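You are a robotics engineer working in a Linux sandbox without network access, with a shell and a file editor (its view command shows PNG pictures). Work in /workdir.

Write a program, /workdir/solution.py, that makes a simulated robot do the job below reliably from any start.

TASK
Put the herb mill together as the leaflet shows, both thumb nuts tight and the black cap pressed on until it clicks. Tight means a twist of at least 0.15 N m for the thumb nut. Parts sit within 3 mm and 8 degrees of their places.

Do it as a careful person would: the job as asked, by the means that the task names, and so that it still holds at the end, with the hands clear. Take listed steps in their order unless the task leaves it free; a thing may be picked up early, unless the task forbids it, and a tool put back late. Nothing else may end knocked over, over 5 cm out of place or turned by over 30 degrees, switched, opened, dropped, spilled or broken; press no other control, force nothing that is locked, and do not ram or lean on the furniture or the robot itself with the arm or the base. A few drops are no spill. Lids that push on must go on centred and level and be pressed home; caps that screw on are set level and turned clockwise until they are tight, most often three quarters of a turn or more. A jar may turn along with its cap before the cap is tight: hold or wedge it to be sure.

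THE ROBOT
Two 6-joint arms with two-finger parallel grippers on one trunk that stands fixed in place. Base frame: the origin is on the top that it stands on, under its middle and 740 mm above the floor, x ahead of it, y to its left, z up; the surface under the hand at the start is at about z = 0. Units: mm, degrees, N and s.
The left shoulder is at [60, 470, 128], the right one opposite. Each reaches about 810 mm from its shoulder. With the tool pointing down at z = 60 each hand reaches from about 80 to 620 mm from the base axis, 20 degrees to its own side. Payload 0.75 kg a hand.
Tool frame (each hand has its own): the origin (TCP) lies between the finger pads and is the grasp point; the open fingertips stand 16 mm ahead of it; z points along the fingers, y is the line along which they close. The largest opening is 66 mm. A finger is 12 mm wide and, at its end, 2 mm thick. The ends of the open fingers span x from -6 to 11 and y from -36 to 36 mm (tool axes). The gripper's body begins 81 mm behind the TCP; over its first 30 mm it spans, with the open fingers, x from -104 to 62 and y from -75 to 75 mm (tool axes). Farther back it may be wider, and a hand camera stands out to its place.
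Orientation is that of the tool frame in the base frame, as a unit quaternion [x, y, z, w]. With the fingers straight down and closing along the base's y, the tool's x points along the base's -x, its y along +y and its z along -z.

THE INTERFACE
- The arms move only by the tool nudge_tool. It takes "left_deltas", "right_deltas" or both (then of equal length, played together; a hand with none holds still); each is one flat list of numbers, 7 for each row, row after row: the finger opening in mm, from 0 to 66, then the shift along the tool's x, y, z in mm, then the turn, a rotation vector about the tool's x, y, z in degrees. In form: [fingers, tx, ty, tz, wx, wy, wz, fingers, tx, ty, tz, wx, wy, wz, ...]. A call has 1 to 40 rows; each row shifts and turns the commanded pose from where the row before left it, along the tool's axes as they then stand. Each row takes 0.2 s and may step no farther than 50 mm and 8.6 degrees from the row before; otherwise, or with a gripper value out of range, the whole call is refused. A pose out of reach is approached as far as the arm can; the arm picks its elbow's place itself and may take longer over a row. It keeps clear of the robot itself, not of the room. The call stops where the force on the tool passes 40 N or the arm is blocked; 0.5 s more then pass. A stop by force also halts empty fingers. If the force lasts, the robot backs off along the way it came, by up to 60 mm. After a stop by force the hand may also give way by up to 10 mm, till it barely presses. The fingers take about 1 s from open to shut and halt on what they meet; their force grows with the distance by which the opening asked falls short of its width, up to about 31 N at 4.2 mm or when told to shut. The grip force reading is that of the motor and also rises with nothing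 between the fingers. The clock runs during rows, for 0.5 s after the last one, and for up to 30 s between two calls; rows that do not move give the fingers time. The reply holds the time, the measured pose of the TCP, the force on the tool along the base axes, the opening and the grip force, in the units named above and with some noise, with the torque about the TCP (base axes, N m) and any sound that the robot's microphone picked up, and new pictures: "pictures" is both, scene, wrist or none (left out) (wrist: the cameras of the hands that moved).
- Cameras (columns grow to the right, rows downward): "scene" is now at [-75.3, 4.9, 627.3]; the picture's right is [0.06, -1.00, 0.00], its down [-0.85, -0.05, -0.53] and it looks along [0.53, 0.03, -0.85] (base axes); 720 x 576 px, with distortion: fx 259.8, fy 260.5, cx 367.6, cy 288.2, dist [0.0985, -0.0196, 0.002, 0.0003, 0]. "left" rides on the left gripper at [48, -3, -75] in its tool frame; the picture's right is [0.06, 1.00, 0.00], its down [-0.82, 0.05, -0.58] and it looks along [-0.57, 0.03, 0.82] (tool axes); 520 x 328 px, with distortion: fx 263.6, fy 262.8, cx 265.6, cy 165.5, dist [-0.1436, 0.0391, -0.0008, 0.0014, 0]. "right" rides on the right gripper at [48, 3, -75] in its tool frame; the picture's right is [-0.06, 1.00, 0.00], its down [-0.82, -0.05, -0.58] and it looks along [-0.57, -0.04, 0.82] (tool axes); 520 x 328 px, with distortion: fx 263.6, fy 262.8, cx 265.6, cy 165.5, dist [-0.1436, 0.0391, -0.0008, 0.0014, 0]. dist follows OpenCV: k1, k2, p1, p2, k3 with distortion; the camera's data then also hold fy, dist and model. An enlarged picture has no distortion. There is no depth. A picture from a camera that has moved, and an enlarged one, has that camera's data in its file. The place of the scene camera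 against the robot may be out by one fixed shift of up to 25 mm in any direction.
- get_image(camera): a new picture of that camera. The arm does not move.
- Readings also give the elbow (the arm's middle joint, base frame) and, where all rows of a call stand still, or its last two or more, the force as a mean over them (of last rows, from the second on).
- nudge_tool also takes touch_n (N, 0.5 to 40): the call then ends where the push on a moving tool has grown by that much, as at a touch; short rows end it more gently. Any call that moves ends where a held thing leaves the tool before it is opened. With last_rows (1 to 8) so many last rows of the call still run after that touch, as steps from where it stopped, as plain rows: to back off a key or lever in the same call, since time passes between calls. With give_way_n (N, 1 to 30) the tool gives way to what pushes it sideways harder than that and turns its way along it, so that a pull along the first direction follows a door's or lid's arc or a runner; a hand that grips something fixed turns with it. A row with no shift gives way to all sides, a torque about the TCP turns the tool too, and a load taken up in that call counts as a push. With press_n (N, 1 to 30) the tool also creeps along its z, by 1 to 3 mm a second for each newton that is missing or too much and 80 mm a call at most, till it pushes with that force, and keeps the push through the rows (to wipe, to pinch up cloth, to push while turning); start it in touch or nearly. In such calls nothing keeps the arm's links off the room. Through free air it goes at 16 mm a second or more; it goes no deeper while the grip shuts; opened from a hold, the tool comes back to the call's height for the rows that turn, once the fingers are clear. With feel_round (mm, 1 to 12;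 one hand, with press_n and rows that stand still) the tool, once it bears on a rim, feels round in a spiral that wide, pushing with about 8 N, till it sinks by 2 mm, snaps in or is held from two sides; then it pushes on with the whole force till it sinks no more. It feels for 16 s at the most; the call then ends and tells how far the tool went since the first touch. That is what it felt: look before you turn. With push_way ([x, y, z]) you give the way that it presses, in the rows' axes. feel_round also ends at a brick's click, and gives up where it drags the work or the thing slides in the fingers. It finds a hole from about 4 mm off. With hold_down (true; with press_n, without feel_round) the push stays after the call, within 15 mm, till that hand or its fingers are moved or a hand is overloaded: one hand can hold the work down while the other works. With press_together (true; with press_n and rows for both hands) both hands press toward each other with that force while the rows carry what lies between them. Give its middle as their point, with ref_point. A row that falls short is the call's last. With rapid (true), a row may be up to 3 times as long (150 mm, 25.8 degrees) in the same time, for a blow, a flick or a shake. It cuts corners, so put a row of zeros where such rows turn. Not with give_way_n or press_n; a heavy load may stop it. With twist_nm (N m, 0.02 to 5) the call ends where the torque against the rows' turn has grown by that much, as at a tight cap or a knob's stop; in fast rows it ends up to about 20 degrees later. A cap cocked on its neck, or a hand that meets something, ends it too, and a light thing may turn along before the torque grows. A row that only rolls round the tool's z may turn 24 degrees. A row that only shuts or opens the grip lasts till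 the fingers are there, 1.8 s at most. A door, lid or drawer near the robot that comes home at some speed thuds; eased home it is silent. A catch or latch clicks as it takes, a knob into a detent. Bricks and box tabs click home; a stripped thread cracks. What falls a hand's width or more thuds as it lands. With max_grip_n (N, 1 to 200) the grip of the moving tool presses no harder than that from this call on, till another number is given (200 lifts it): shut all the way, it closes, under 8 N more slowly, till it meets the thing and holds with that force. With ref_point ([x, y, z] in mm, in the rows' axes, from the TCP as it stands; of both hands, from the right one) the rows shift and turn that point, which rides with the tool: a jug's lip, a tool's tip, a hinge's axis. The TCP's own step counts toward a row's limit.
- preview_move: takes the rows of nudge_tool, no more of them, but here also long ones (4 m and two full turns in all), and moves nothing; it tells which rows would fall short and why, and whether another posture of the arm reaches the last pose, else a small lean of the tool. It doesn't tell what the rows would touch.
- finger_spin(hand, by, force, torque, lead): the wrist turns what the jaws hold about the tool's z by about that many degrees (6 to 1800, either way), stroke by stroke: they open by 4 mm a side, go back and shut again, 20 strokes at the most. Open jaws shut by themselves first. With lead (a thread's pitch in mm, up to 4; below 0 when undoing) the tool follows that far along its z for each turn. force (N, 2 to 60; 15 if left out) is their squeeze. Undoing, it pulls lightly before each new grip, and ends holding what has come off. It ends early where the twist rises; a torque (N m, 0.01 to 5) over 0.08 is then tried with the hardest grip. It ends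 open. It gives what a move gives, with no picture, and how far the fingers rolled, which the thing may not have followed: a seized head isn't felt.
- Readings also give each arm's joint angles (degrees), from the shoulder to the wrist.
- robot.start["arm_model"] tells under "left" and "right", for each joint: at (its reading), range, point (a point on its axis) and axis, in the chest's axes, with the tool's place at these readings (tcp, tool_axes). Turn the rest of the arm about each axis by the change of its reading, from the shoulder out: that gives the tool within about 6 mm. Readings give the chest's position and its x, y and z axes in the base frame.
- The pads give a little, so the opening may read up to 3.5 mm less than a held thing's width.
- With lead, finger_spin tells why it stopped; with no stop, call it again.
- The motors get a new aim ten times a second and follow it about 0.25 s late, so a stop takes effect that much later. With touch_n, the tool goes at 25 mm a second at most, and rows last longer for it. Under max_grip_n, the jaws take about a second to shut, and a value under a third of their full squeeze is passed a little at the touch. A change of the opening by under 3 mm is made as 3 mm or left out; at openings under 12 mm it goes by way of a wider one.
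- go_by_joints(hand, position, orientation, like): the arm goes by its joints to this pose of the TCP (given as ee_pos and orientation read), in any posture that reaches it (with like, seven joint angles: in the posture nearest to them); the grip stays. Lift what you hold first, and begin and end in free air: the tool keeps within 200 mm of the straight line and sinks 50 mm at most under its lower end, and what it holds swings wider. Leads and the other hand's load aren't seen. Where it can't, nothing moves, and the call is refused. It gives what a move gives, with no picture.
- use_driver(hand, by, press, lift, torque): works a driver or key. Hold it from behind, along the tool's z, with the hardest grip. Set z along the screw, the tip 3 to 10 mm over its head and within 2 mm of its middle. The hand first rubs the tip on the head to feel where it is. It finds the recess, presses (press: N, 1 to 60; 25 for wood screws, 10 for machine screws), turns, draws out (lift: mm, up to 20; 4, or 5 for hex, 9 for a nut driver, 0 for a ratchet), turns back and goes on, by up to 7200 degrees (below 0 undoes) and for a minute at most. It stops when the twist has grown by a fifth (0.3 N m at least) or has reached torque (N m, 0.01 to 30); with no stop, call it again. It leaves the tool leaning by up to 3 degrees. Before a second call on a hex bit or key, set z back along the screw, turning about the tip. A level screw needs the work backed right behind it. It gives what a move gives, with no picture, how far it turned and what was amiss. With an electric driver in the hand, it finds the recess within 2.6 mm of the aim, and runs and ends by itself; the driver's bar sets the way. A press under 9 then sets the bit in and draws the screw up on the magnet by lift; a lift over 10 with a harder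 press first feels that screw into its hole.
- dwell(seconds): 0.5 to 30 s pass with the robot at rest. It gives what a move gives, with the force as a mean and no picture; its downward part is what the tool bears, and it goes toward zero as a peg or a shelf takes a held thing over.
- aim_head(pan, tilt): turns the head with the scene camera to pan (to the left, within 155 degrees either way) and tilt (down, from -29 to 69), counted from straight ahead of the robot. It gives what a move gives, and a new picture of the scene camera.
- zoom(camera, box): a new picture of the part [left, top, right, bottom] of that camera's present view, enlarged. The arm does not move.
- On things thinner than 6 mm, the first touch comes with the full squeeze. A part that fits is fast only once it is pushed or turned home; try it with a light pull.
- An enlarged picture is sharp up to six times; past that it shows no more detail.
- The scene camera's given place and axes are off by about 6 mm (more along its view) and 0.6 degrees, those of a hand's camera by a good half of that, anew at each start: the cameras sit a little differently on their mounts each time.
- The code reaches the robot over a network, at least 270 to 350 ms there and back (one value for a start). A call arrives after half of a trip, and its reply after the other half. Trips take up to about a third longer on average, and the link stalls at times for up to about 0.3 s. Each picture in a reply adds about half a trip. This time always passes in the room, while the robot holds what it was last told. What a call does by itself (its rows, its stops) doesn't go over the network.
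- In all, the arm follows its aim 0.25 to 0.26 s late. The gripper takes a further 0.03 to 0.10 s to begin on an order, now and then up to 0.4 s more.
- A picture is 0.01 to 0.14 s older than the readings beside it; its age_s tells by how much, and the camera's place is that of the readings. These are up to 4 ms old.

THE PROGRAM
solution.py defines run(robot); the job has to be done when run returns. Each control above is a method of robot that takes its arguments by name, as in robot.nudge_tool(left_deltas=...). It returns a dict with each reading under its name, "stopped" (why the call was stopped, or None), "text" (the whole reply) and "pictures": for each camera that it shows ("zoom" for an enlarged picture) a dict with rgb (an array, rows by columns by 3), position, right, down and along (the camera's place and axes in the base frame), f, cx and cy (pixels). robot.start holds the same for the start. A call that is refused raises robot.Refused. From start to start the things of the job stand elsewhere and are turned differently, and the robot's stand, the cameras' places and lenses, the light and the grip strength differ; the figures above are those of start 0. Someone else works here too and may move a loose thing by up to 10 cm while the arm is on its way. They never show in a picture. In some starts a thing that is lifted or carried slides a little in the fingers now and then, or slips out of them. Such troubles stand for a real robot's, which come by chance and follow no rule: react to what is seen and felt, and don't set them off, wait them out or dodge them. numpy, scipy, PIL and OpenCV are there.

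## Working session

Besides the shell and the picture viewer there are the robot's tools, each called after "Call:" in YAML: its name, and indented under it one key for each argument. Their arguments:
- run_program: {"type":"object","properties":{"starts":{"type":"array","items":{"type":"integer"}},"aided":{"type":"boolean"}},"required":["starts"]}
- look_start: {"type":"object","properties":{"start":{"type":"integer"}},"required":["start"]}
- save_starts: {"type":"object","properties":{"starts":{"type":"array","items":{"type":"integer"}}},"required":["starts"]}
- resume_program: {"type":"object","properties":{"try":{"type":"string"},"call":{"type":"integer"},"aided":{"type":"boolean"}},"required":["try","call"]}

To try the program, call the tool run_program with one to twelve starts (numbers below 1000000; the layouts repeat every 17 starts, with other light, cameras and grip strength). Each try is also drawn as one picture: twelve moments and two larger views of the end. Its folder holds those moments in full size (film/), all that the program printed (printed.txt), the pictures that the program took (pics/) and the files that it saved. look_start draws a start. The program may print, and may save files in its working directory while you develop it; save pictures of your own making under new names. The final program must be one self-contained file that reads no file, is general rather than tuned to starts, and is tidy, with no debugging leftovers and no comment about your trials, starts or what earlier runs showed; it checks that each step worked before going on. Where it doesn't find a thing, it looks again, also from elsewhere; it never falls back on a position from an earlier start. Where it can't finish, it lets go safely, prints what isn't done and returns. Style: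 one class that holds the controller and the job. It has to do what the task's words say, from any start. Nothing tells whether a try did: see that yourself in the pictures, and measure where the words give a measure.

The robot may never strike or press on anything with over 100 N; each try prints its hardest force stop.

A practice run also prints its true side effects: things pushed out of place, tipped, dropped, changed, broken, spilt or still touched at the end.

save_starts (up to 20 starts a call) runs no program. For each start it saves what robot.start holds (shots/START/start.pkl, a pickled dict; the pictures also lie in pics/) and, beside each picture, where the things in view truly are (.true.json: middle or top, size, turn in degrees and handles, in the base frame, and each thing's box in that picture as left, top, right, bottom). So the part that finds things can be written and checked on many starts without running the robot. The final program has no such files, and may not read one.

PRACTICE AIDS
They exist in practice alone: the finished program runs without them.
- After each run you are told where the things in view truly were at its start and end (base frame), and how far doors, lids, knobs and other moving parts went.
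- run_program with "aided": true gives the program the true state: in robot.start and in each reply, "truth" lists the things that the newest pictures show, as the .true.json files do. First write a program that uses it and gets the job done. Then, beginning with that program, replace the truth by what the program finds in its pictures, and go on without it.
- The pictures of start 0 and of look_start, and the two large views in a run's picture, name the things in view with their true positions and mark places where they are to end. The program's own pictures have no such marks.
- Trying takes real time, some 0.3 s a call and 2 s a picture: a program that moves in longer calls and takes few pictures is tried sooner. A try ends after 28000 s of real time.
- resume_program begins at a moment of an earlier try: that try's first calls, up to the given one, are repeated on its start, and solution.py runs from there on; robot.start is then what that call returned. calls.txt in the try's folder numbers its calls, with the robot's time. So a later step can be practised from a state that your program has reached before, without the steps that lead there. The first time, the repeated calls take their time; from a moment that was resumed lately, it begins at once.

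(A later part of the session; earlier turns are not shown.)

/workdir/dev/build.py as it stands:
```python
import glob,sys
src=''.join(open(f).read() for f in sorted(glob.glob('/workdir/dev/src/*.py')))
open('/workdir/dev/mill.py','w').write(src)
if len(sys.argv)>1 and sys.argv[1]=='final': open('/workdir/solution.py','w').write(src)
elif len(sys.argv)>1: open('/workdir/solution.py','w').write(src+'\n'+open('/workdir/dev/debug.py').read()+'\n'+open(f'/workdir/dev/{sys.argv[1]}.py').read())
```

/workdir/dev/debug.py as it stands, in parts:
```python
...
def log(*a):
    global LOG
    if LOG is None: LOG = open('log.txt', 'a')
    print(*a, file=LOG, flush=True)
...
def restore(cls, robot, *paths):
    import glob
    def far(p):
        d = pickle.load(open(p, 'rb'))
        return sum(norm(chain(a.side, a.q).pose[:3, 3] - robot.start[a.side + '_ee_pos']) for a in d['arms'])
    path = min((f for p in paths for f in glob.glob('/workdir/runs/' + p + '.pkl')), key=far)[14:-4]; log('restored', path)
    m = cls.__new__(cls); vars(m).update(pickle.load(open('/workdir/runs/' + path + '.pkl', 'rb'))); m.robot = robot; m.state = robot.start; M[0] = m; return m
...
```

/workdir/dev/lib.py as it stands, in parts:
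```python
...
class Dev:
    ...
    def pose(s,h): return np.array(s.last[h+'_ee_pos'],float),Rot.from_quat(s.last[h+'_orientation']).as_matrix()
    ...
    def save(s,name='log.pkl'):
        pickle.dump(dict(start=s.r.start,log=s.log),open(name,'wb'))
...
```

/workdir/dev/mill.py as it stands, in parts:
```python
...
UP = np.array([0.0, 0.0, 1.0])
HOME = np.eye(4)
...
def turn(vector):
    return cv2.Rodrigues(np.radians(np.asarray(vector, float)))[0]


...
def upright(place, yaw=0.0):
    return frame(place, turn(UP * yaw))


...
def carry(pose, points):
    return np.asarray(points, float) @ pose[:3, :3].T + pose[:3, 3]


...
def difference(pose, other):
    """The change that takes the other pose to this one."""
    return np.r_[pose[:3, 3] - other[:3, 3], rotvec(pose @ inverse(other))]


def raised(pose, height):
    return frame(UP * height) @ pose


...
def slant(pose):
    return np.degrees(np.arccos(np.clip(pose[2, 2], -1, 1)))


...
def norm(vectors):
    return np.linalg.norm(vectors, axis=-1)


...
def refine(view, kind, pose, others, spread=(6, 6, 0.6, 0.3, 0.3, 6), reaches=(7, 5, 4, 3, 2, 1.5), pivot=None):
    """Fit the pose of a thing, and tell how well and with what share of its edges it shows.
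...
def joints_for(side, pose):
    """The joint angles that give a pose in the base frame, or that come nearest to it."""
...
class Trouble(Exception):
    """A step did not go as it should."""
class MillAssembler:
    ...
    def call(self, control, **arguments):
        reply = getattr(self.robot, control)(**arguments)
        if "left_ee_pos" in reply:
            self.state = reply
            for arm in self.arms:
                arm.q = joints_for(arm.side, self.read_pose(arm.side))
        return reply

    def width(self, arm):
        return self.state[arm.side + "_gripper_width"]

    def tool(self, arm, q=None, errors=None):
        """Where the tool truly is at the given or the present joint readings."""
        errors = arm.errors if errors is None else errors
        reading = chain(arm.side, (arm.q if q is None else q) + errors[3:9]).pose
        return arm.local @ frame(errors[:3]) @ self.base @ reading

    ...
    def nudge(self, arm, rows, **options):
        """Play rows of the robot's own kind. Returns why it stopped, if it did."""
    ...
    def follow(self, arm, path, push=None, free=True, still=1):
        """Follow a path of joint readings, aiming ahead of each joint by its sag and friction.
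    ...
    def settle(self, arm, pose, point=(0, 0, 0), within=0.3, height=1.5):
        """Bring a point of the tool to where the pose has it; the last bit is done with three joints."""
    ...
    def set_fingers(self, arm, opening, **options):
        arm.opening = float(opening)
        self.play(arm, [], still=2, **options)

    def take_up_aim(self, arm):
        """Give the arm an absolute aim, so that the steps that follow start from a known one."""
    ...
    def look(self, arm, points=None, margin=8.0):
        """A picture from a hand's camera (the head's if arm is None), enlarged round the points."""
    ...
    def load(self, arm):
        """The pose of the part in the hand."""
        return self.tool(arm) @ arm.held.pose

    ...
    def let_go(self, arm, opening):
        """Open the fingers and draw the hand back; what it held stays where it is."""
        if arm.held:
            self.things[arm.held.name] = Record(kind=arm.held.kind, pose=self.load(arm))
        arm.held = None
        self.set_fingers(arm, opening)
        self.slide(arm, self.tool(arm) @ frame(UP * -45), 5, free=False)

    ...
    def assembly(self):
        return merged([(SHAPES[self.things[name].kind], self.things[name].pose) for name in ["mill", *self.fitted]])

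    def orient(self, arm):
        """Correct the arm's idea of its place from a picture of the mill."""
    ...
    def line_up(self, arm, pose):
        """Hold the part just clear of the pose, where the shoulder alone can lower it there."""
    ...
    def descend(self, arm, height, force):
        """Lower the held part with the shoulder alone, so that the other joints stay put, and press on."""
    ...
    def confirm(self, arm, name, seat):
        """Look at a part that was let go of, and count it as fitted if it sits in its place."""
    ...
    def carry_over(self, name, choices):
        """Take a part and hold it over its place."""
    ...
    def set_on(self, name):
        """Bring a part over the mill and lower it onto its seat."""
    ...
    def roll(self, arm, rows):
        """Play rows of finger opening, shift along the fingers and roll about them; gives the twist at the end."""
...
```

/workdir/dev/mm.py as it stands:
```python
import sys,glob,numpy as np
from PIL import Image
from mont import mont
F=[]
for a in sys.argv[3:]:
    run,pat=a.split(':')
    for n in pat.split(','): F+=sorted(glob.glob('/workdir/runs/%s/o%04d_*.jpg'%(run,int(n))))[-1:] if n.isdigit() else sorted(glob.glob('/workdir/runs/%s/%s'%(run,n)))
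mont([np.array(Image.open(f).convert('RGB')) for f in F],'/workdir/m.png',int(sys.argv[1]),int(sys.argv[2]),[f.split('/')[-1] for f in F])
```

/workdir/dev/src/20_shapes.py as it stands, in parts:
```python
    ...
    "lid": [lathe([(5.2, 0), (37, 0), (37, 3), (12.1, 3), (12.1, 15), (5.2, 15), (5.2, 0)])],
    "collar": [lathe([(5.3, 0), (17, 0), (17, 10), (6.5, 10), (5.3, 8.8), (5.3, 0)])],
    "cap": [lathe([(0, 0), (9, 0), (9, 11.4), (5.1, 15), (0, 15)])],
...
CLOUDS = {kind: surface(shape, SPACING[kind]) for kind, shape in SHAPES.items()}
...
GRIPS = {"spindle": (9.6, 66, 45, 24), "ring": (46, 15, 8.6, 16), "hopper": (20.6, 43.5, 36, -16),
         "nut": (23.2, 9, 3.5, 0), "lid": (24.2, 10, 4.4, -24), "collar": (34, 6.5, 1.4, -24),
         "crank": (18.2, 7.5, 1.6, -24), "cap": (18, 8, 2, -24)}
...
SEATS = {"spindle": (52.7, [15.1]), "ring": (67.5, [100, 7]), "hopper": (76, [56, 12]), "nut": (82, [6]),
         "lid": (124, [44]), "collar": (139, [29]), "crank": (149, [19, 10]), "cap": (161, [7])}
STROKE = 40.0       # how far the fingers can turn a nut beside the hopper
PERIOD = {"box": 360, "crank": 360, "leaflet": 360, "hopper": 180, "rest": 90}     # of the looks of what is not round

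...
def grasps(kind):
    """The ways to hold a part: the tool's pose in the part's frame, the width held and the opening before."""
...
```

```bash
cd /workdir; grep -v -E "orient|inspect" runs/032_start3/log.txt | cut -c1-190; cat runs/032_start3/printed.txt | tail -5
```

```text
restored 024_start3/st/hopper
PLAN second nut right cost 4.5 lean 0 to [  0. -60.  82.] [array([ 65.,  27.,  93.,  -1.,  61., -25.]), array([ 57.,  38.,  57.,  -1.,  86., -33.])]
 #163 settle t338 tool [-104.   -92.8   17.9] F [-0.6 -1.3 -0.7] Mz -0.06 w 37.0 lag [-0.2 -1.2 -0.6 -0.2 -0.4  0.2]
 #166 regard nut q 0.90/1.00 [-102.4  -91.4   25.9] t0.3 y-0.1 | true [-101.  -92.   27.] t0 y-82
 #166 regard nut q 0.91/1.00 [-102.4  -91.2   25.8] t0.1 y-0.1 | true [-101.  -92.   27.] t0 y-82
 #169 bring t349 [  0.3 -59.1  93.5] t0.4 y19.9 F [ 1.6  2.4 -0.4] Mz -0.04 w 22.7 lag [ 0.2 -1.7 -0.3  0.2  0.1 -0.2]
 #171 regard nut q 0.91/1.00 [  0.8 -59.   94. ] t0.5 y19.6 | true [  1. -59.  93.] t1 y-62
 #171 regard nut q 0.90/1.00 [  0.8 -58.9  93.9] t0.6 y19.6 | true [  1. -59.  93.] t1 y-62
 #172 settle t352 [ -0.2 -59.7  94.2] t0.4 y19.6 F [-0.9 -0.8 -1.8] Mz 0.00 w 22.7 lag [-0.1 -1.9 -0.2  0.2 -0.3  0.2]
 #173 descend t354 [ -0.8 -59.9  88.6] t0.6 y19.6 F [-2.8 -4.6  4.1] Mz -0.06 w 22.7 lag [-0.2 -0.4 -0.2  0.1 -0.   0.1]
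 #176 locate_nut nut q 0.90/1.00 [ -0.1 -60.   88. ] t1.4 y-0.0 | true [  0. -60.  88.] t0 y-102
 #179 settle t363 tool [  0.9 -60.5 109.9] F [-0.3  1.1 -1.8] Mz -0.01 w 29.7 lag [-0.1 -1.5 -0.4 -0.  -0.1  0.3]
   twist 0.06 22.2 33.2 [-0.28 -1.06 -0.93  0.07  0.21  0.4 ]
 #180 batch t369 tool [ -1.  -60.3 111.2] F [-2.3 -4.3  0.5] Mz 0.06 w 22.2 lag [-0.3 -1.1 -0.9  0.1  0.2  0.4]
 #182 locate_nut nut q 0.95/1.00 [ -0.1 -60.   87.9] t1.3 y-0.0 | true [  0. -60.  88.] t0 y176
 #182 settle t371 tool [ -0.7 -59.9 110.8] F [2.2 2.5 0.1] Mz 0.01 w 29.3 lag [-0.3 -1.  -1.1  0.   0.6  0.4]
   twist 0.06 22.9 15.2 [-0.3  -1.04 -0.74  0.11  0.1   0.22]
 #183 batch t383 tool [ -0.8 -60.1 112.2] F [-2.7 -5.2  0.9] Mz 0.06 w 22.9 lag [-0.3 -1.  -0.7  0.1  0.1  0.2]
 #185 locate_nut nut q 0.92/1.00 [ -0.1 -60.   87.5] t1.4 y-0.0 | true [  0. -60.  87.] t0 y19
 #186 settle t387 tool [ -0.6 -59.7 108. ] F [-3.6 -4.6 -0.2] Mz -0.01 w 28.8 lag [-0.2 -0.8 -0.5 -0.2 -0.1  0.1]
   twist 0.08 23.1 15.7 [-0.26 -1.14 -0.27  0.05 -0.28  0.28]
 #187 batch t399 tool [ -0.6 -59.7 105.8] F [-1.  -2.3  1.3] Mz 0.08 w 23.1 lag [-0.3 -1.1 -0.3  0.  -0.3  0.3]
 #189 locate_nut nut q 0.89/1.00 [ -0.1 -60.   87. ] t1.4 y-0.0 | true [  0. -60.  87.] t0 y-145
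 #190 settle t402 tool [  1.  -59.4 109.6] F [ 3.   3.7 -0.5] Mz -0.01 w 29.0 lag [-0.1 -2.2 -0.4 -0.1  0.1  0.2]
   twist 0.05 22.7 12.7 [-0.33 -1.77 -0.85  0.12  0.32  0.27]
 #191 batch t414 tool [ -0.7 -59.3 111.2] F [-0.5 -0.8  0.7] Mz 0.05 w 22.7 lag [-0.3 -1.8 -0.9  0.1  0.3  0.3]
 #193 locate_nut nut q 0.93/1.00 [ -0.1 -60.   86.7] t1.3 y-0.0 | true [  0. -60.  86.] t0 y56
 #194 settle t417 tool [  0.2 -60.9 107.9] F [-4.2 -5.9 -1.6] Mz -0.05 w 28.6 lag [-0.3 -0.7 -0.9 -0.   0.  -0.3]
   twist 0.07 23.1 15.1 [-0.45 -0.96 -0.65  0.04 -0.1   0.32]
 #195 batch t429 tool [ -0.6 -59.8 106.6] F [-0.5  0.5  2.2] Mz 0.07 w 23.1 lag [-0.4 -1.  -0.7  0.  -0.1  0.3]
 #197 locate_nut nut q 0.90/1.00 [ -0.1 -60.   86.2] t1.2 y-0.0 | true [  0. -60.  86.] t0 y-104
 #197 settle t430 tool [  0.4 -58.9 106.4] F [-0.4  1.9  0.8] Mz 0.06 w 29.0 lag [-0.4 -0.9 -0.7  0.1  0.3  0.3]
   twist 0.09 22.9 14.9 [-0.4  -1.1  -0.53 -0.17  0.    0.64]
 #198 batch t443 tool [ -0.1 -59.  105.9] F [-2.5 -1.2 -0.2] Mz 0.09 w 22.9 lag [-0.4 -1.1 -0.5 -0.2  0.   0.6]
 #200 locate_nut nut q 0.92/1.00 [ -0.1 -60.   85.7] t1.4 y-0.0 | true [  0. -60.  85.] t0 y90
 #207 settle t454 tool [  0.3 -59.9 107.3] F [-0.7 -1.5  1.1] Mz -0.01 w 28.8 lag [-0.1 -0.5 -0.5  0.1  0.3  0. ]
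   twist 0.08 22.9 12.2 [-0.15 -1.06 -0.39  0.02  0.15  0.31]
 #208 batch t465 tool [ -0.6 -59.8 102.8] F [-0.8 -0.1  0.2] Mz 0.08 w 22.9 lag [-0.2 -1.1 -0.4  0.   0.2  0.3]
 #210 locate_nut nut q 0.89/1.00 [ -0.1 -60.   85.2] t1.4 y-0.0 | true [  0. -60.  85.] t0 y-63
 #211 settle t469 tool [  0.6 -59.1 106.7] F [4.2 6.5 1. ] Mz -0.01 w 28.8 lag [-0.1 -2.1 -0.5 -0.2  0.2  0.1]
   twist 0.05 23.1 15.3 [-0.27 -1.81 -0.55  0.08  0.13  0.42]
 #212 batch t480 tool [ -0.4 -59.  109. ] F [3.4 3.4 0. ] Mz 0.05 w 23.1 lag [-0.3 -1.8 -0.5  0.1  0.1  0.4]
 #214 locate_nut nut q 0.90/1.00 [ -0.1 -60.   84.9] t1.2 y-0.0 | true [  0. -60.  85.] t0 y137
 #217 settle t486 tool [  0.6 -60.6 106.3] F [-0.4 -1.3  0. ] Mz 0.01 w 29.0 lag [-0.2 -1.4 -0.6  0.2  0.2  0. ]
   twist 0.05 23.1 15.6 [-0.24 -1.41 -0.64  0.    0.11  0.54]
 #218 batch t498 tool [ -0.8 -60.2 105.7] F [-1.2 -2.  -0.3] Mz 0.05 w 23.1 lag [-0.2 -1.4 -0.6  0.   0.1  0.5]
 #220 locate_nut nut q 0.90/1.00 [ -0.1 -60.   84.6] t1.1 y-0.0 | true [  0. -60.  84.] t0 y-23
 #220 settle t500 tool [ -0.7 -60.4 105.8] F [-1.3 -2.3 -1.2] Mz 0.07 w 29.0 lag [-0.3 -1.5 -0.4  0.1 -0.1  0.5]
   twist 0.05 22.7 12.6 [-0.21 -1.46 -0.48 -0.06  0.15  0.41]
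 #221 batch t512 tool [ -0.3 -59.6 106. ] F [0.2 1.4 0.6] Mz 0.05 w 22.7 lag [-0.2 -1.5 -0.5 -0.1  0.1  0.4]
 #223 locate_nut nut q 0.91/1.00 [ -0.1 -60.   84.1] t1.2 y-0.0 | true [  0. -60.  84.] t0 y176
 #223 settle t513 tool [ -0.3 -59.4 105.9] F [ 0.3  2.1 -0.4] Mz 0.04 w 28.6 lag [-0.2 -1.5 -0.5 -0.   0.3  0.2]
   twist 0.07 23.1 14.7 [-0.2  -1.46 -0.34 -0.04 -0.25  0.27]
 #224 batch t526 tool [ -0.8 -60.5 106.8] F [-1.4 -0.7  0.7] Mz 0.07 w 23.1 lag [-0.2 -1.5 -0.3 -0.  -0.2  0.3]
 #226 locate_nut nut q 0.89/1.00 [ -0.1 -60.   83.6] t1.1 y-0.0 | true [  0. -60.  83.] t0 y17
 #227 settle t529 tool [  0.2 -59.1 105.9] F [-0.5 -1.3  1. ] Mz 0.01 w 29.0 lag [-0.2 -0.7 -0.3  0.1  0.1 -0.1]
   twist 0.07 23.1 14.0 [-0.24 -1.01 -0.76  0.11  0.2   0.4 ]
 #228 batch t541 tool [ -0.7 -60.  100.5] F [-1.1 -2.2 -0.7] Mz 0.07 w 23.1 lag [-0.2 -1.  -0.8  0.1  0.2  0.4]
 #230 locate_nut nut q 0.87/1.00 [ -0.1 -60.   83.2] t1.0 y-0.0 | true [  0. -60.  83.] t0 y-143
 #231 settle t544 tool [ -0.1 -60.2 105.5] F [ 4.2  5.2 -0.3] Mz 0.02 w 29.0 lag [-0.2 -2.2 -0.3  0.2  0.  -0.1]
   twist 0.1 22.9 15.0 [-0.21 -1.73 -0.83  0.16  0.3   0.28]
 #232 batch t556 tool [ -0.9 -60.5 107.3] F [2.  1.9 0.9] Mz 0.10 w 22.9 lag [-0.2 -1.7 -0.8  0.2  0.3  0.3]
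 #234 locate_nut nut q 0.92/1.00 [ -0.1 -60.   82.8] t1.0 y-0.0 | true [  0. -60.  82.] t0 y61
 #235 settle t559 tool [  1.  -59.2 105.4] F [0.1 0.8 1.5] Mz -0.01 w 28.8 lag [-0.1 -0.5 -0.5  0.2  0.4 -0.1]
   twist 0.12 23.1 15.5 [-0.17 -1.17 -0.46  0.06 -0.05  0.72]
 #236 batch t570 tool [ -0.6 -60.   99.5] F [-2.8 -2.5 -0.1] Mz 0.12 w 23.1 lag [-0.2 -1.2 -0.5  0.1 -0.1  0.7]
 #238 locate_nut nut q 0.88/1.00 [ -0.1 -60.   82.4] t1.1 y-0.0 | true [  0. -60.  82.] t0 y-78
 #241 settle t577 tool [  0.3 -60.  103.8] F [-0.5 -0.6  0.5] Mz 0.02 w 29.0 lag [-0.2 -0.6 -0.3  0.3  0.2  0. ]
   twist 0.13 23.1 15.7 [-0.19 -1.03 -0.46  0.16  0.13  0.09]
 #242 batch t588 tool [ -0.6 -60.3  99.4] F [-1.9 -2.9 -0.3] Mz 0.13 w 23.1 lag [-0.2 -1.  -0.5  0.2  0.1  0.1]
 #244 locate_nut nut q 0.91/1.00 [ -0.1 -60.   82.3] t1.0 y0.0 | true [  0. -60.  82.] t0 y-80
 #246 settle t593 tool [ -0.4 -60.2 103.7] F [3.7 5.  1.2] Mz -0.01 w 29.3 lag [-0.1 -2.4 -0.2 -0.  -0.2  0.1]
   twist 0.09 23.1 16.3 [-0.21 -1.7  -0.77  0.2   0.6   0.63]
 #247 batch t602 tool [ -0.1 -59.5 107.1] F [ 4.2  5.7 -0.3] Mz 0.09 w 23.1 lag [-0.2 -1.7 -0.8  0.2  0.6  0.6]
 #249 locate_nut nut q 0.95/1.00 [ -0.1 -60.   82.2] t1.0 y-0.0 | true [  0. -60.  82.] t0 y-81
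 #251 settle t608 tool [ -0.2 -60.9 103.1] F [-0.1  0.2 -1.6] Mz 0.03 w 29.0 lag [-0.1 -2.6 -0.2  0.2 -0.5  0.1]
   twist 0.17 23.1 14.7 [-0.25 -1.82 -0.51  0.28  0.03  0.34]
 #252 batch t618 tool [ -0.5 -59.6 108.1] F [ 0.   0.6 -0.1] Mz 0.17 w 23.1 lag [-0.3 -1.8 -0.5  0.3  0.   0.3]
 #254 locate_nut nut q 0.94/1.00 [ -0.1 -60.   82.4] t1.0 y-0.0 | true [  0. -60.  82.] t0 y-82
 #255 settle t622 tool [ -0.6 -59.7 104.4] F [-4.  -5.6 -0.5] Mz 0.01 w 29.0 lag [-0.5 -0.5 -1.2  0.1  0.3  0.2]
   twist 0.16 23.1 15.2 [-0.48 -1.03 -0.6   0.03  0.29  0.67]
 #256 batch t634 tool [  0.3 -57.8 102.4] F [0.2 0.3 0.5] Mz 0.16 w 23.1 lag [-0.5 -1.  -0.6  0.   0.3  0.7]
 #258 locate_nut nut q 0.89/1.00 [ -0.1 -60.   82.3] t0.9 y-0.0 | true [  0. -60.  82.] t0 y-83
 #260 settle t638 tool [ -0.4 -59.9 103.1] F [-1.5 -1.7  0.1] Mz -0.06 w 29.0 lag [-0.2 -0.5 -0.9  0.   0.4  0. ]
   twist 0.17 23.1 15.0 [-0.24 -1.13 -0.26  0.3  -0.18  0.32]
 #261 batch t650 tool [ -0.2 -60.  100.3] F [-2.5 -4.1  0.1] Mz 0.17 w 23.1 lag [-0.2 -1.1 -0.3  0.3 -0.2  0.3]
 #263 locate_nut nut q 0.88/1.00 [ -0.1 -60.   82.2] t1.0 y-0.0 | true [  0. -60.  82.] t0 y-83
 #264 settle t654 tool [  0.4 -60.8 103.1] F [ 1.4  3.4 -0.5] Mz -0.01 w 29.0 lag [-0.1 -2.4 -0.5  0.1  0.1  0.1]
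   twist 0.17 22.9 15.9 [-0.17 -1.81 -0.7   0.09  0.15  0.56]
 #265 batch t664 tool [ -0.6 -60.4 107.7] F [ 1.3  2.3 -0.1] Mz 0.17 w 22.9 lag [-0.2 -1.8 -0.7  0.1  0.1  0.6]
not down
   twist 0.13 [-0.19 -1.79 -0.68  0.13 -0.03  0.36] -33.3600962128415
   twist 0.14 [-0.2  -1.81 -0.62  0.13 -0.07  0.48] -32.78791440594762
   twist 0.15 [-0.2  -1.81 -0.62  0.13 -0.07  0.94] -32.54434413123489
   twist 0.16 [-0.2  -1.82 -0.61  0.13 -0.08  0.67] -31.5722028728234
   twist 0.17 [-0.19 -1.84 -0.56  0.13 -0.12  0.57] -30.77170580824686
   twist 0.04 [-0.19 -1.84 -0.55  0.12 -0.13  0.3 ] -29.800180558809796
   twist 0.11 [-0.19 -1.85 -0.55  0.12 -0.14  0.43] -29.230668603492695
   twist 0.1 [-0.18 -1.83 -0.58  0.12 -0.13  0.65] -28.750671250778243
 #276 let_go t683 tool [ -1.7 -61.1 151.9] F [-2.9 -4.  -0.6] Mz 0.04 w 30.4 lag [-0.1 -0.7 -1.   0.   0.   0.1]
 #277 confirm nut q 0.92/0.96 [ -0.1 -60.   82.8] t1.4 y-0.0 | true [  0. -60.  82.] t0 y-84
=== checkpoint nut call 277 clock 682.9 cpu 13
PLAN lid left cost 0.8 lean 24 to [  0.   0. 124.] [array([ 32.,  20., 109.,  16.,  70.,  35.]), array([ 52.,  22.,  79.,  14.,  61., 133.])]
 #285 settle t702 tool [-30.5 224.6  20.4] F [ 0.6 -1.4 -0.3] Mz -0.04 w 38.3 lag [-0.1 -0.8 -0.4  0.6  0.2 -0.2]
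 #288 regard lid q 0.95/0.79 [-36.9 222.5  23.4] t0.4 y-0.1 | true [-39. 221.  24.] t0 y37
 #288 regard lid q 0.95/0.79 [-36.9 222.5  23.4] t0.5 y-0.0 | true [-39. 221.  24.] t0 y37
 #291 bring t717 [ -0.5  -0.9 173. ] t0.2 y74.4 F [ 3.  -4.7  1.5] Mz 0.04 w 24.4 lag [-0.1 -1.9  0.3 -0.1 -0.5 -0.1]
 #293 regard lid q 0.94/0.79 [ -0.3  -1.8 172.4] t0.5 y74.5 | true [  0.  -2. 172.] t1 y111
 #293 regard lid q 0.94/0.79 [ -0.3  -1.8 172.3] t0.7 y74.6 | true [  0.  -2. 172.] t1 y111
 #298 settle t724 [ -0.1   0.2 171.2] t0.3 y75.0 F [ 3.3 -3.4 -0.6] Mz 0.00 w 24.4 lag [ 0.  -2.1 -0.2  0.3 -0.4 -0.3]
 #299 descend t727 [ -0.2  -0.3 161.4] t0.9 y75.0 F [-0.5 -0.6  0.6] Mz 0.05 w 24.4 lag [-0.  -0.4 -0.4  0.1  0.3 -0.1]
 #300 bring t731 [  0.7   0.2 123. ] t0.3 y75.0 F [ 2.5 -1.3  9.1] Mz 0.03 w 24.4 lag [ 0.4 -0.1  0.2 -0.   0.3 -0.3]
 #303 let_go t737 tool [  0.3  26.  185.8] F [ 0.4 -1.5 -2.2] Mz -0.01 w 38.5 lag [-0.2 -1.8 -0.9 -0.  -0.2  0.4]
 #304 confirm lid q 0.89/0.86 [  0.3   0.1 124.6] t1.0 y75.0 | true [  1.   0. 124.] t0 y110
=== checkpoint lid call 304 clock 737.0 cpu 16
PLAN collar right cost 1.3 lean 32 to [  0.   0. 139.] [array([ 41.,  26., 101., -36.,  65., -60.]), array([ 53.,  27.,  71.,  21.,  58., 135.])]
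 #318 settle t765 tool [  79.8 -316.    12.6] F [-8.9 -3.6 13.9] Mz -0.26 w 49.3 lag [-0.1  0.1 -0.4 -0.3 -1.  -0.1]
 #321 regard collar q 0.92/1.00 [  85.4 -321.1   17.3] t0.2 y0.4 | true [  88. -321.   23.] t0 y113
 #321 regard collar q 0.92/1.00 [  85.5 -321.3   17.2] t1.8 y0.4 | true [  88. -321.   23.] t0 y113
 #325 bring t784 [  0.7   0.9 172.7] t0.6 y150.0 F [4.1 6.8 0.2] Mz -0.04 w 32.8 lag [-0.4 -1.9 -0.8  0.2  0.3  0. ]
 #327 regard collar q 0.83/1.00 [  0.5   1.5 173.9] t0.5 y150.0 | true [  1.   1. 177.] t0 y-97
 #327 regard collar q 0.82/1.00 [  0.5   1.8 173.8] t2.0 y150.1 | true [  1.   1. 177.] t0 y-97
 #334 settle t794 [ -0.8  -0.4 172.5] t0.3 y150.1 F [-0.7  0.1 -0.9] Mz 0.03 w 32.8 lag [-0.2 -1.1 -1.1  0.4  0.4 -0. ]
 #335 descend t797 [ -1.1  -0.8 160.2] t1.7 y150.3 F [0.4 1.2 1. ] Mz -0.05 w 32.8 lag [-0.2 -0.4 -0.8  0.4  0.3 -0.1]
 #336 bring t800 [  0.2  -0.9 139.1] t0.1 y150.1 F [2.2 3.6 0.8] Mz -0.05 w 32.8 lag [-0.4 -1.5 -0.3  0.3  0.2 -0.2]
 #339 let_go t806 tool [  0.8 -30.4 199. ] F [3.7 5.6 1.3] Mz -0.02 w 47.7 lag [-0.5 -2.  -0.2  0.2  0.1  0.1]
 #340 confirm collar q 0.82/0.86 [  0.1   0.2 136.1] t0.2 y150.0 | true [  1.   0. 139.] t0 y-97
Traceback (most recent call last):
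  File "solution.py", line 1660, in run
    for name in ('lid','collar','crank'): m.set_on(name); m.save(name)
                                          ~~~~~~~~^^^^^^
  File "solution.py", line 1486, in set_on
    self.confirm(arm, name, seat)
    ~~~~~~~~~~~~^^^^^^^^^^^^^^^^^
  File "solution.py", line 1463, in confirm
    raise Trouble(f"the {name} does not sit in its place")
<run_path>.Trouble: the collar does not sit in its place

EXC
```

```bash
cd /workdir/dev; grep inspect ../runs/032_start3/log.txt | cut -c1-150; python3 mm.py 3 600 032_start3:314,321,327,340,304,293; python3 - <<'E'
import json,glob
d=json.load(open(sorted(glob.glob('/workdir/shots/3/pics/*scene*.true.json'))[0]))
for t in (d['things'] if isinstance(d,dict) else d):
    if t['name'] in('setting collar','thumb nut','spindle cap','crank handle','hopper lid'): print(t)
E
```

```text
 #157 inspect nut q 0.93/1.00 [-103.3  -92.7   -1.3] t0.2 y0.0 | true [-102.  -94.    0.] t0 y-82
 #159 inspect nut q 0.91/1.00 [-103.5  -92.9   -1.6] t0.4 y0.0 | true [-102.  -94.    0.] t0 y-82
 #281 inspect lid q 0.85/0.91 [-35.9 222.3  -0.2] t0.2 y0.0 | true [-38. 221.   0.] t0 y37
 #283 inspect lid q 0.90/0.87 [-35.7 222.3  -0.6] t0.3 y0.0 | true [-38. 221.   0.] t0 y37
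 #308 inspect collar q 0.91/1.00 [  84.1 -322.1   -6.5] t0.0 y-0.0 | true [  86. -322.    0.] t0 y113
 #310 inspect collar q 0.95/1.00 [  83.9 -321.9   -6.3] t0.1 y-0.0 | true [  86. -322.    0.] t0 y113
{'name': 'hopper lid', 'centre': [312.0, 251.0, 8.0], 'size': [74.0, 74.0, 15.0], 'yaw': 37.0, 'tilt': 0, 'foot_top_z': [0.0, 15.0], 'handles': [[312.0, 251.0, 10.0]], 'box': [262, 292, 290, 316]}
{'name': 'setting collar', 'centre': [436.0, -292.0, 5.0], 'size': [34.0, 34.0, 10.0], 'yaw': 113.0, 'tilt': 0, 'foot_top_z': [0.0, 10.0], 'box': [456, 260, 468, 270]}
{'name': 'crank handle', 'centre': [336.0, -243.0, 17.0], 'size': [77.0, 22.0, 33.0], 'yaw': 114.0, 'tilt': 0, 'foot_top_z': [0.0, 33.0], 'box': [439, 284, 465, 300]}
{'name': 'thumb nut', 'centre': [273.0, -197.0, 7.0], 'size': [24.0, 24.0, 14.0], 'yaw': 85.0, 'tilt': 0, 'foot_top_z': [0.0, 14.0], 'box': [435, 307, 444, 316]}
{'name': 'thumb nut', 'centre': [248.0, -64.0, 7.0], 'size': [24.0, 24.0, 14.0], 'yaw': -82.0, 'tilt': 0, 'foot_top_z': [0.0, 14.0], 'box': [386, 316, 395, 326]}
{'name': 'spindle cap', 'centre': [224.0, -22.0, 8.0], 'size': [18.0, 18.0, 15.0], 'yaw': 61.0, 'tilt': 0, 'foot_top_z': [0.0, 15.0], 'box': [372, 326, 379, 334]}
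```

View /workdir/m.png

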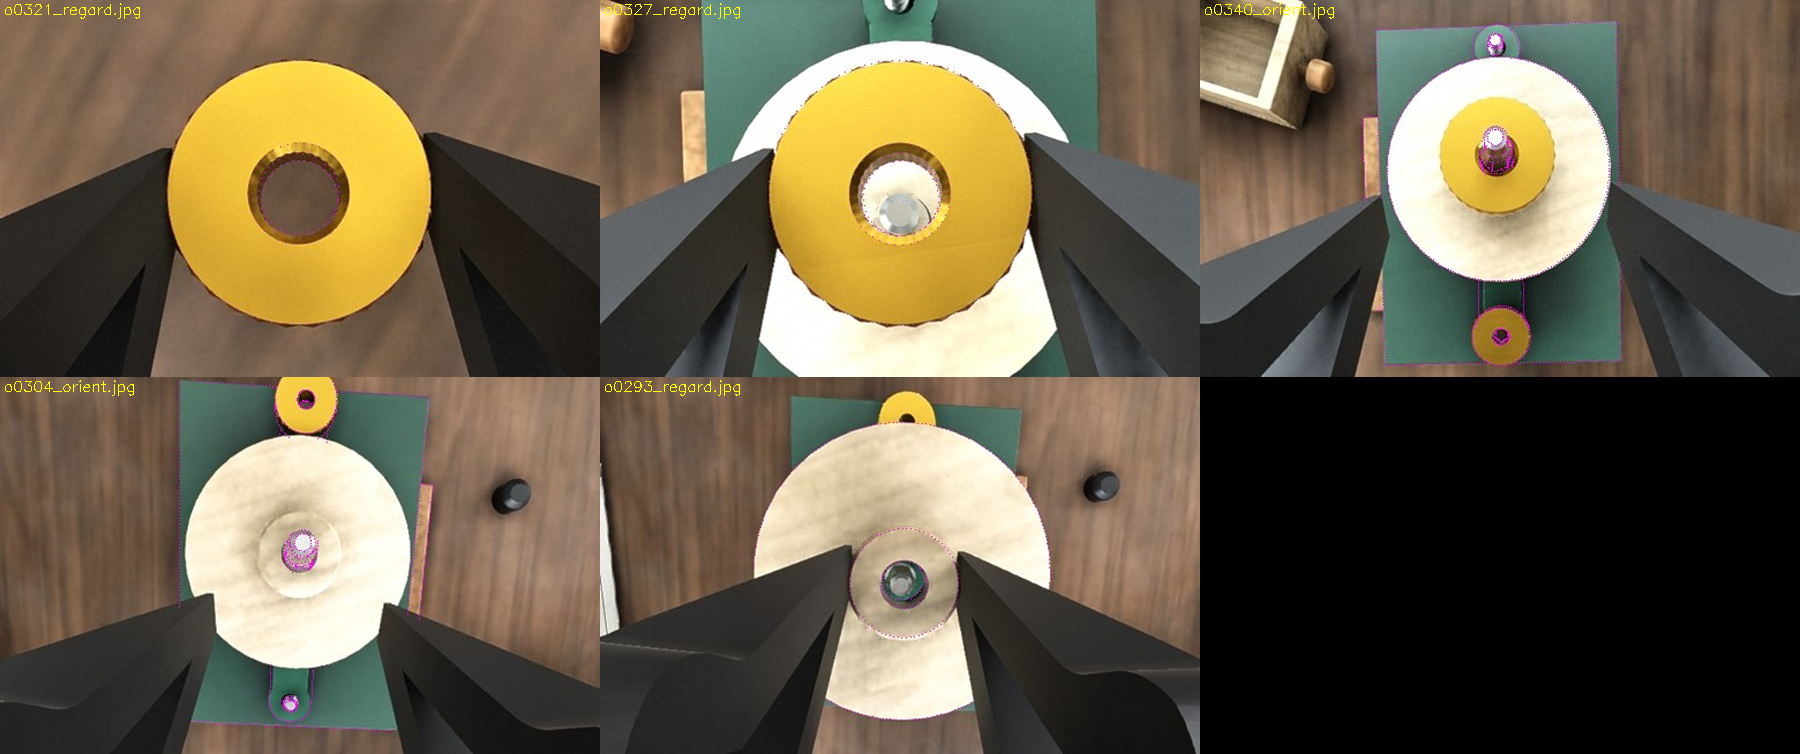

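```bash
cd /workdir/dev; python3 - <<'E'
p='src/20_shapes.py'; s=open(p).read()
s=s.replace('[(5.3, 0), (17, 0), (17, 10), (6.5, 10), (5.3, 8.8), (5.3, 0)]','[(5.15, 0), (16.3, 0), (16.3, 10), (6.3, 10), (5.15, 8.8), (5.15, 0)]').replace('"collar": (34, 6.5','"collar": (33.3, 6.5')
open(p,'w').write(s)
E
cat > x8.py <<'E'
def run(robot):
    m=restore(Debug,robot,'032_start3/st/265'); arm=m.arms[1]; seat=upright([0,-60,82],0)
    grasp=min([g for g in grasps('nut') if slant(g.pose)>179],key=lambda g:norm(difference(seat@g.pose,m.tool(arm)@upright([0,0,0],-20))[3:]))
    def rep(t):
        m.call('get_image',camera='right'); T=[x for x in m.state['truth'] if x['name']=='thumb nut'] if isinstance(m.state['truth'],list) else [x for x in m.state['truth']['things'] if x['name']=='thumb nut']
        log(t,'Mz',m.state['right_ft_torque'],'q6 %.2f'%arm.q[5],'lag %.2f'%(joints_for('right',arm.aim)-arm.q)[5],'w',m.width(arm),m.state['right_finger_force'],'z %.1f'%m.tool(arm)[2,3],[x['yaw'] for x in T])
    def place(a):
        m.set_fingers(arm,29); m.settle(arm,raised(seat,1)@upright([0,0,0],a)@grasp.pose,UP*12,1,1.5); m.follow(arm,[arm.q]); rep('placed')
    try:
        place(15); m.set_fingers(arm,0); rep('shut')
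        for k in range(6): m.roll(arm,[(0,0,2)]); rep('slow2')
        for tw,st in((0.2,2),(0.3,2),(0.3,6)):
            place(15); m.set_fingers(arm,0); rep('shut')
            m.nudge(arm,np.array([0,0,0,0,0,0,st]*(30//st),float),twist_nm=tw); rep('twist %s %s'%(tw,st)); 
            if not arm.adrift: arm.aim=arm.aim@upright([0,0,0],30)
            m.set_fingers(arm,29); m.take_up_aim(arm)
        place(0)
        m.call('finger_spin',hand='right',by=20,force=15,torque=0.25,lead=1); rep('spin'); m.take_up_aim(arm)
        place(-15); m.set_fingers(arm,0); rep('shut')
        for k in range(10): m.roll(arm,[(0,0,-1.5)]); rep('undo')
    except Exception: log(traceback.format_exc()); print('EXC')
E
python3 build.py x8
```

```text
(no output)
```

Call:
resume_program:
  try: "032_start3"
  call: 265
  aided: true

```text
start 3: the program ran to its end; ended at 762 s after 88 calls; force stops 0; side effects: hm nut1 is still touched; picture: runs/033_start3/film.png
truly, at the start (base frame, mm): mill box middle [208.0, 121.0, 19.0], turned 71.0 degrees; burr spindle middle [486.0, -112.0, 58.0], turned 164.0 degrees; burr ring middle [338.0, -116.0, 10.0], turned -105.0 degrees; mill hopper middle [463.0, 61.0, 24.0], turned 86.0 degrees; hopper lid middle [312.0, 251.0, 8.0], turned 37.0 degrees; setting collar middle [436.0, -292.0, 5.0], turned 113.0 degrees; crank handle middle [336.0, -243.0, 17.0], turned 114.0 degrees; thumb nut middle [273.0, -197.0, 7.0], turned 85.0 degrees; thumb nut middle [248.0, -64.0, 7.0], turned -82.0 degrees; spindle cap middle [224.0, -22.0, 8.0], turned 61.0 degrees; spindle rest middle [420.0, -130.0, 11.0], turned -90.0 degrees; leaflet middle [631.0, -1.0, 133.0], turned -88.0 degrees
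truly, at the end (base frame, mm): mill box middle [208.0, 121.0, 19.0], turned 71.0 degrees; burr spindle middle [350.0, 30.0, 111.0], turned 150.0 degrees; burr ring middle [350.0, 30.0, 78.0], turned -165.0 degrees; mill hopper middle [351.0, 30.0, 100.0], turned 90.0 degrees; hopper lid middle [312.0, 251.0, 8.0], turned 37.0 degrees; setting collar middle [436.0, -292.0, 5.0], turned 113.0 degrees; crank handle middle [336.0, -243.0, 17.0], turned 114.0 degrees; thumb nut middle [273.0, -197.0, 7.0], turned 85.0 degrees; thumb nut middle [350.0, -30.0, 89.0], turned -79.0 degrees; spindle cap middle [224.0, -22.0, 8.0], turned 61.0 degrees; spindle rest middle [420.0, -130.0, 11.0], turned -90.0 degrees; leaflet middle [631.0, -1.0, 133.0], turned -88.0 degrees
```

```bash
cd /workdir; grep -v -E "orient|inspect|settle" runs/033_start3/log.txt | cut -c1-420
```

```text
restored 032_start3/st/265
placed Mz [0.01, 0.03, 0.0] q6 -48.12 lag -0.29 w 28.8 0.0 z 102.8 [85.0, -84.0]
shut Mz [0.04, 0.06, 0.05] q6 -48.08 lag -0.34 w 22.7 33.4 z 102.9 [85.0, -84.0]
slow2 Mz [-0.04, 0.02, 0.29] q6 -47.18 lag 0.77 w 22.7 32.8 z 102.9 [85.0, -85.0]
slow2 Mz [-0.13, -0.13, 0.29] q6 -45.56 lag 1.15 w 22.7 33.0 z 102.9 [85.0, -86.0]
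slow2 Mz [-0.13, 0.09, 0.3] q6 -43.39 lag 0.98 w 22.7 33.3 z 102.9 [85.0, -87.0]
slow2 Mz [0.15, 0.04, 0.31] q6 -41.08 lag 0.66 w 22.7 32.7 z 102.9 [85.0, -87.0]
slow2 Mz [-0.11, -0.03, 0.26] q6 -39.24 lag 0.83 w 22.9 33.1 z 102.9 [85.0, -88.0]
slow2 Mz [0.08, -0.05, 0.26] q6 -37.15 lag 0.73 w 22.9 33.1 z 102.9 [85.0, -88.0]
placed Mz [0.02, -0.01, -0.04] q6 -48.59 lag -0.14 w 28.8 0.1 z 103.1 [85.0, -88.0]
shut Mz [-0.11, 0.13, -0.03] q6 -48.56 lag -0.17 w 22.2 32.6 z 102.8 [85.0, -88.0]
  #292 nudge_tool stopped in row 3 (right hand): the torque grew by the amount asked; the commanded pose is now the measured one
twist 0.2 2 Mz [-0.14, 0.05, -0.17] q6 -47.53 lag 0.00 w 22.4 32.9 z 102.8 [85.0, -88.0]
placed Mz [-0.05, 0.1, -0.02] q6 -47.50 lag -0.36 w 29.5 0.0 z 102.7 [85.0, -88.0]
shut Mz [-0.15, 0.04, -0.04] q6 -47.66 lag -0.19 w 22.4 33.1 z 102.5 [85.0, -88.0]
  #302 nudge_tool stopped in row 3 (right hand): the torque grew by the amount asked; the commanded pose is now the measured one
twist 0.3 2 Mz [-0.11, 0.07, -0.14] q6 -45.49 lag 0.00 w 22.4 33.3 z 102.6 [85.0, -89.0]
placed Mz [-0.03, 0.05, -0.07] q6 -48.71 lag -0.10 w 29.5 0.0 z 103.9 [85.0, -89.0]
shut Mz [0.04, -0.02, 0.0] q6 -48.76 lag -0.05 w 22.2 32.7 z 104.1 [85.0, -89.0]
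  #313 nudge_tool stopped in row 3 (right hand): the torque grew by the amount asked; the commanded pose is now the measured one
twist 0.3 6 Mz [-0.09, 0.03, -0.12] q6 -43.59 lag 0.00 w 22.4 32.8 z 104.3 [85.0, -91.0]
placed Mz [0.01, 0.01, 0.02] q6 -33.64 lag -0.06 w 29.5 0.0 z 103.7 [85.0, -91.0]
  #323 finger_spin fingers rolled: 20.0 | strokes: 1
spin Mz [0.01, -0.04, 0.04] q6 -13.89 lag -19.81 w 36.7 0.1 z 104.6 [85.0, -91.0]
placed Mz [0.03, -0.03, 0.01] q6 -18.70 lag -0.04 w 28.6 0.0 z 102.7 [85.0, -91.0]
shut Mz [-0.15, 0.04, -0.05] q6 -18.70 lag -0.04 w 22.2 33.2 z 102.9 [85.0, -91.0]
undo Mz [0.16, -0.21, -0.26] q6 -19.62 lag -0.62 w 22.4 33.3 z 102.9 [85.0, -91.0]
undo Mz [-0.18, 0.08, -0.27] q6 -20.95 lag -0.79 w 22.4 33.0 z 102.9 [85.0, -90.0]
undo Mz [0.07, 0.15, -0.26] q6 -22.19 lag -1.05 w 22.4 32.9 z 102.9 [85.0, -89.0]
undo Mz [0.14, -0.24, -0.21] q6 -24.01 lag -0.73 w 22.4 32.6 z 103.0 [85.0, -88.0]
undo Mz [-0.15, 0.19, -0.25] q6 -25.71 lag -0.53 w 22.4 33.1 z 102.9 [85.0, -86.0]
undo Mz [-0.18, 0.2, -0.26] q6 -26.92 lag -0.82 w 22.4 33.0 z 102.9 [85.0, -85.0]
undo Mz [-0.15, 0.24, -0.2] q6 -28.62 lag -0.62 w 22.4 32.8 z 102.8 [85.0, -83.0]
undo Mz [-0.2, 0.23, -0.23] q6 -29.99 lag -0.75 w 22.4 32.8 z 102.8 [85.0, -82.0]
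undo Mz [-0.18, 0.22, -0.21] q6 -31.43 lag -0.81 w 22.4 33.0 z 102.8 [85.0, -80.0]
undo Mz [-0.01, 0.08, -0.23] q6 -33.12 lag -0.62 w 22.4 33.2 z 102.9 [85.0, -79.0]
```

```bash
cd /workdir/dev; cat > src/80_job.py <<'E'

    # ------------------------------------------------------ the thumb nuts

    def roll(self, arm, rows, **options):
        """Play rows of finger opening, shift along the fingers and roll about them. Returns why it stopped."""
        for opening, shift, angle in rows:
            arm.opening, arm.aim = opening, arm.aim @ upright(UP * shift, angle)
        return self.nudge(arm, np.ravel([(opening, 0, 0, shift, 0, 0, angle) for opening, shift, angle in rows]),
                          **options)

    def start_thread(self, arm, seat):
        """Set the held nut on the middle of its stud and give it a first turn."""
        top = raised(seat, SEATS["nut"][1][0]) @ upright([0, 0, 0], STROKE / 2)
        for _ in range(4):
            self.line_up(arm, raised(top, 2))
            self.descend(arm, top[2, 3] - 0.5, 3)
            if norm((self.load(arm) - top)[:2, 3]) < 2:
                self.roll(arm, [(0, 0, STROKE / 4)] * 4)
                self.things[arm.held.name], arm.held = Record(kind="nut", pose=top), None
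                return
        raise Trouble(f"the {arm.held.name} could not be set on its stud")

    def straddle(self, arm, name, seat, grasp):
        """Hold the open fingers round the nut, ready for a stroke. Returns its height above the seat."""
        self.roll(arm, [(grasp.width + 6, 0, 0)] + [(grasp.width + 6, 0, -STROKE / 2)] * 2)
        view, thing = self.orient(arm), self.things[name]
        start = raised(seat, thing.pose[2, 3] - seat[2, 3])
        found = refine(view, "nut", start, view.screens + [(self.assembly(), HOME)], (1, 1, 1.5, 2, 2, 0))
        thing.pose = found.pose
        if found.quality < 0.55 or slant(found.pose) > 6 or norm((found.pose - seat)[:2, 3]) > 1.3:
            raise Trouble(f"the {name} does not sit level on its stud")
        height = found.pose[2, 3] - seat[2, 3]
        self.settle(arm, raised(seat, height + 0.5) @ upright([0, 0, 0], STROKE / 2) @ grasp.pose, UP * 12, 1.5, 1.2)
        self.follow(arm, [arm.q], free=False)
        return height

    def run_down(self, arm, name, seat, grasp):
        """Turn the nut down in short strokes, with a light grip that slips once it is seated."""
        back, forth = ([(opening, 0, 0)] + [(opening, 0, way * STROKE / 2)] * 2 + [(opening, 0, 0)]
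                       for opening, way in ((grasp.width + 6, -1), (grasp.width - 2.4, 1)))
        pressing = [(0, 0, 0), (0, 4, 0), (0, 0, STROKE / 2), (0, 0, STROKE / 2), (0, -4, 0)]
        heights = []
        while len(heights) < 4 or heights[-4] - heights[-1] > 0.5:
            heights.append(self.straddle(arm, name, seat, grasp))
            if heights[-1] < 0.6:
                return
            stroke = pressing if heights[-1] > 5.6 else forth
            self.roll(arm, stroke + (back + stroke) * 3)
            if 1.3 < heights[-1] <= 5.6:
                self.roll(arm, (back + stroke) * 5)
        if heights[-1] > 1.5:
            raise Trouble(f"the {name} does not run down its stud")

    def tighten(self, arm, name, seat, grasp):
        """Turn the nut slowly with the full grip until it has twice withstood the twist."""
        withstood = 0
        for _ in range(14):
            stopped = self.roll(arm, [(0, 0, 0)] * 2 + [(0, 0, STROKE / 10)] * 10, twist_nm=TWIST)
            withstood = withstood + 1 if "torque" in (stopped or "") else 0
            if stopped:
                self.set_fingers(arm, grasp.width + 6)
                self.take_up_aim(arm)
            if withstood == 2:
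                return
            self.straddle(arm, name, seat, grasp)
        raise Trouble(f"the {name} does not get tight")

    def screw_on(self, name):
        arm, seat = self.carry_over(name, [grasp for grasp in grasps("nut") if slant(grasp.pose) > 179])
        grasp = arm.held.grasp
        self.start_thread(arm, seat)
        self.run_down(arm, name, seat, grasp)
        self.tighten(arm, name, seat, grasp)
        self.let_go(arm, grasp.width + 6)
        self.confirm(arm, name, seat)
E
python3 - <<'E'
p='src/80_job.py'; s=open(p).read()
s=s.replace('''        self.roll(arm, [(grasp.width + 6, 0, 0)] + [(grasp.width + 6, 0, -STROKE / 2)] * 2)
''','''        self.set_fingers(arm, grasp.width + 6)
''')
open(p,'w').write(s)
p='src/20_shapes.py'; s=open(p).read()
s=s.replace("PERIOD =","TWIST = 0.22        # N m that a nut has to withstand; 0.15 counts as tight\nPERIOD =")
open(p,'w').write(s)
E
cat > x7.py <<'E'
def run(robot):
    m=restore(Debug,robot,'032_start3/st/lid')
    try:
        m.screw_on('first nut'); m.save('nut')
        for name in ('collar','crank'): m.set_on(name); m.save(name)
        arm,seat=m.carry_over('cap',grasps('cap'))
        m.line_up(arm,raised(seat,7)); m.descend(arm,seat[2,3]+4.5,3); m.save('cap0')
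        for f in (6,9,12,15,18,22,26,30):
            m.follow(arm,[arm.q],push=f); m.tell(arm,'push %d'%f); m.look(arm,carry(m.load(arm),CLOUDS['cap'])); m.truth('cap')
    except Exception: log(traceback.format_exc()); print('EXC')
E
python3 build.py x7
```

```text
(no output)
```

Call:
resume_program:
  try: "032_start3"
  call: 304
  aided: true

```text
start 3: the program ran to its end; ended at 738 s after 0 calls; force stops 0; side effects: none; picture: runs/034_start3/film.png
truly, at the start (base frame, mm): mill box middle [208.0, 121.0, 19.0], turned 71.0 degrees; burr spindle middle [486.0, -112.0, 58.0], turned 164.0 degrees; burr ring middle [338.0, -116.0, 10.0], turned -105.0 degrees; mill hopper middle [463.0, 61.0, 24.0], turned 86.0 degrees; hopper lid middle [312.0, 251.0, 8.0], turned 37.0 degrees; setting collar middle [436.0, -292.0, 5.0], turned 113.0 degrees; crank handle middle [336.0, -243.0, 17.0], turned 114.0 degrees; thumb nut middle [273.0, -197.0, 7.0], turned 85.0 degrees; thumb nut middle [248.0, -64.0, 7.0], turned -82.0 degrees; spindle cap middle [224.0, -22.0, 8.0], turned 61.0 degrees; spindle rest middle [420.0, -130.0, 11.0], turned -90.0 degrees; leaflet middle [631.0, -1.0, 133.0], turned -88.0 degrees
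truly, at the end (base frame, mm): mill box middle [208.0, 121.0, 19.0], turned 71.0 degrees; burr spindle middle [350.0, 30.0, 111.0], turned 149.0 degrees; mill hopper middle [351.0, 30.0, 100.0], turned 90.0 degrees; hopper lid middle [351.0, 30.0, 132.0], turned 110.0 degrees; setting collar middle [436.0, -292.0, 5.0], turned 113.0 degrees; crank handle middle [336.0, -243.0, 17.0], turned 114.0 degrees; thumb nut middle [273.0, -197.0, 7.0], turned 85.0 degrees; thumb nut middle [350.0, -30.0, 89.0], turned -84.0 degrees; spindle cap middle [224.0, -22.0, 8.0], turned 61.0 degrees; spindle rest middle [420.0, -130.0, 11.0], turned -90.0 degrees; leaflet middle [631.0, -1.0, 133.0], turned -88.0 degrees
EXC
```

```bash
cd /workdir; grep -v -E "orient|settle" runs/034_start3/log.txt | cut -c1-170
```

```text
restored 032_start3/st/lid
Traceback (most recent call last):
  File "solution.py", line 1671, in run
    m.screw_on('first nut'); m.save('nut')
    ~~~~~~~~~~^^^^^^^^^^^^^
  File "solution.py", line 1556, in screw_on
    arm, seat = self.carry_over(name, [grasp for grasp in grasps("nut") if slant(grasp.pose) > 179])
                ~~~~~~~~~~~~~~~^^^^^^^^^^^^^^^^^^^^^^^^^^^^^^^^^^^^^^^^^^^^^^^^^^^^^^^^^^^^^^^^^^^^^
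  File "solution.py", line 1470, in carry_over
    plan = self.fetch(name, self.seats(name), choices)
  File "solution.py", line 1372, in fetch
    plan = self.plan_relay(name, seats, choices)
  File "solution.py", line 1284, in plan_relay
    raise Trouble(f"no hand can bring the {name} to its place")
<run_path>.Trouble: no hand can bring the first nut to its place
```

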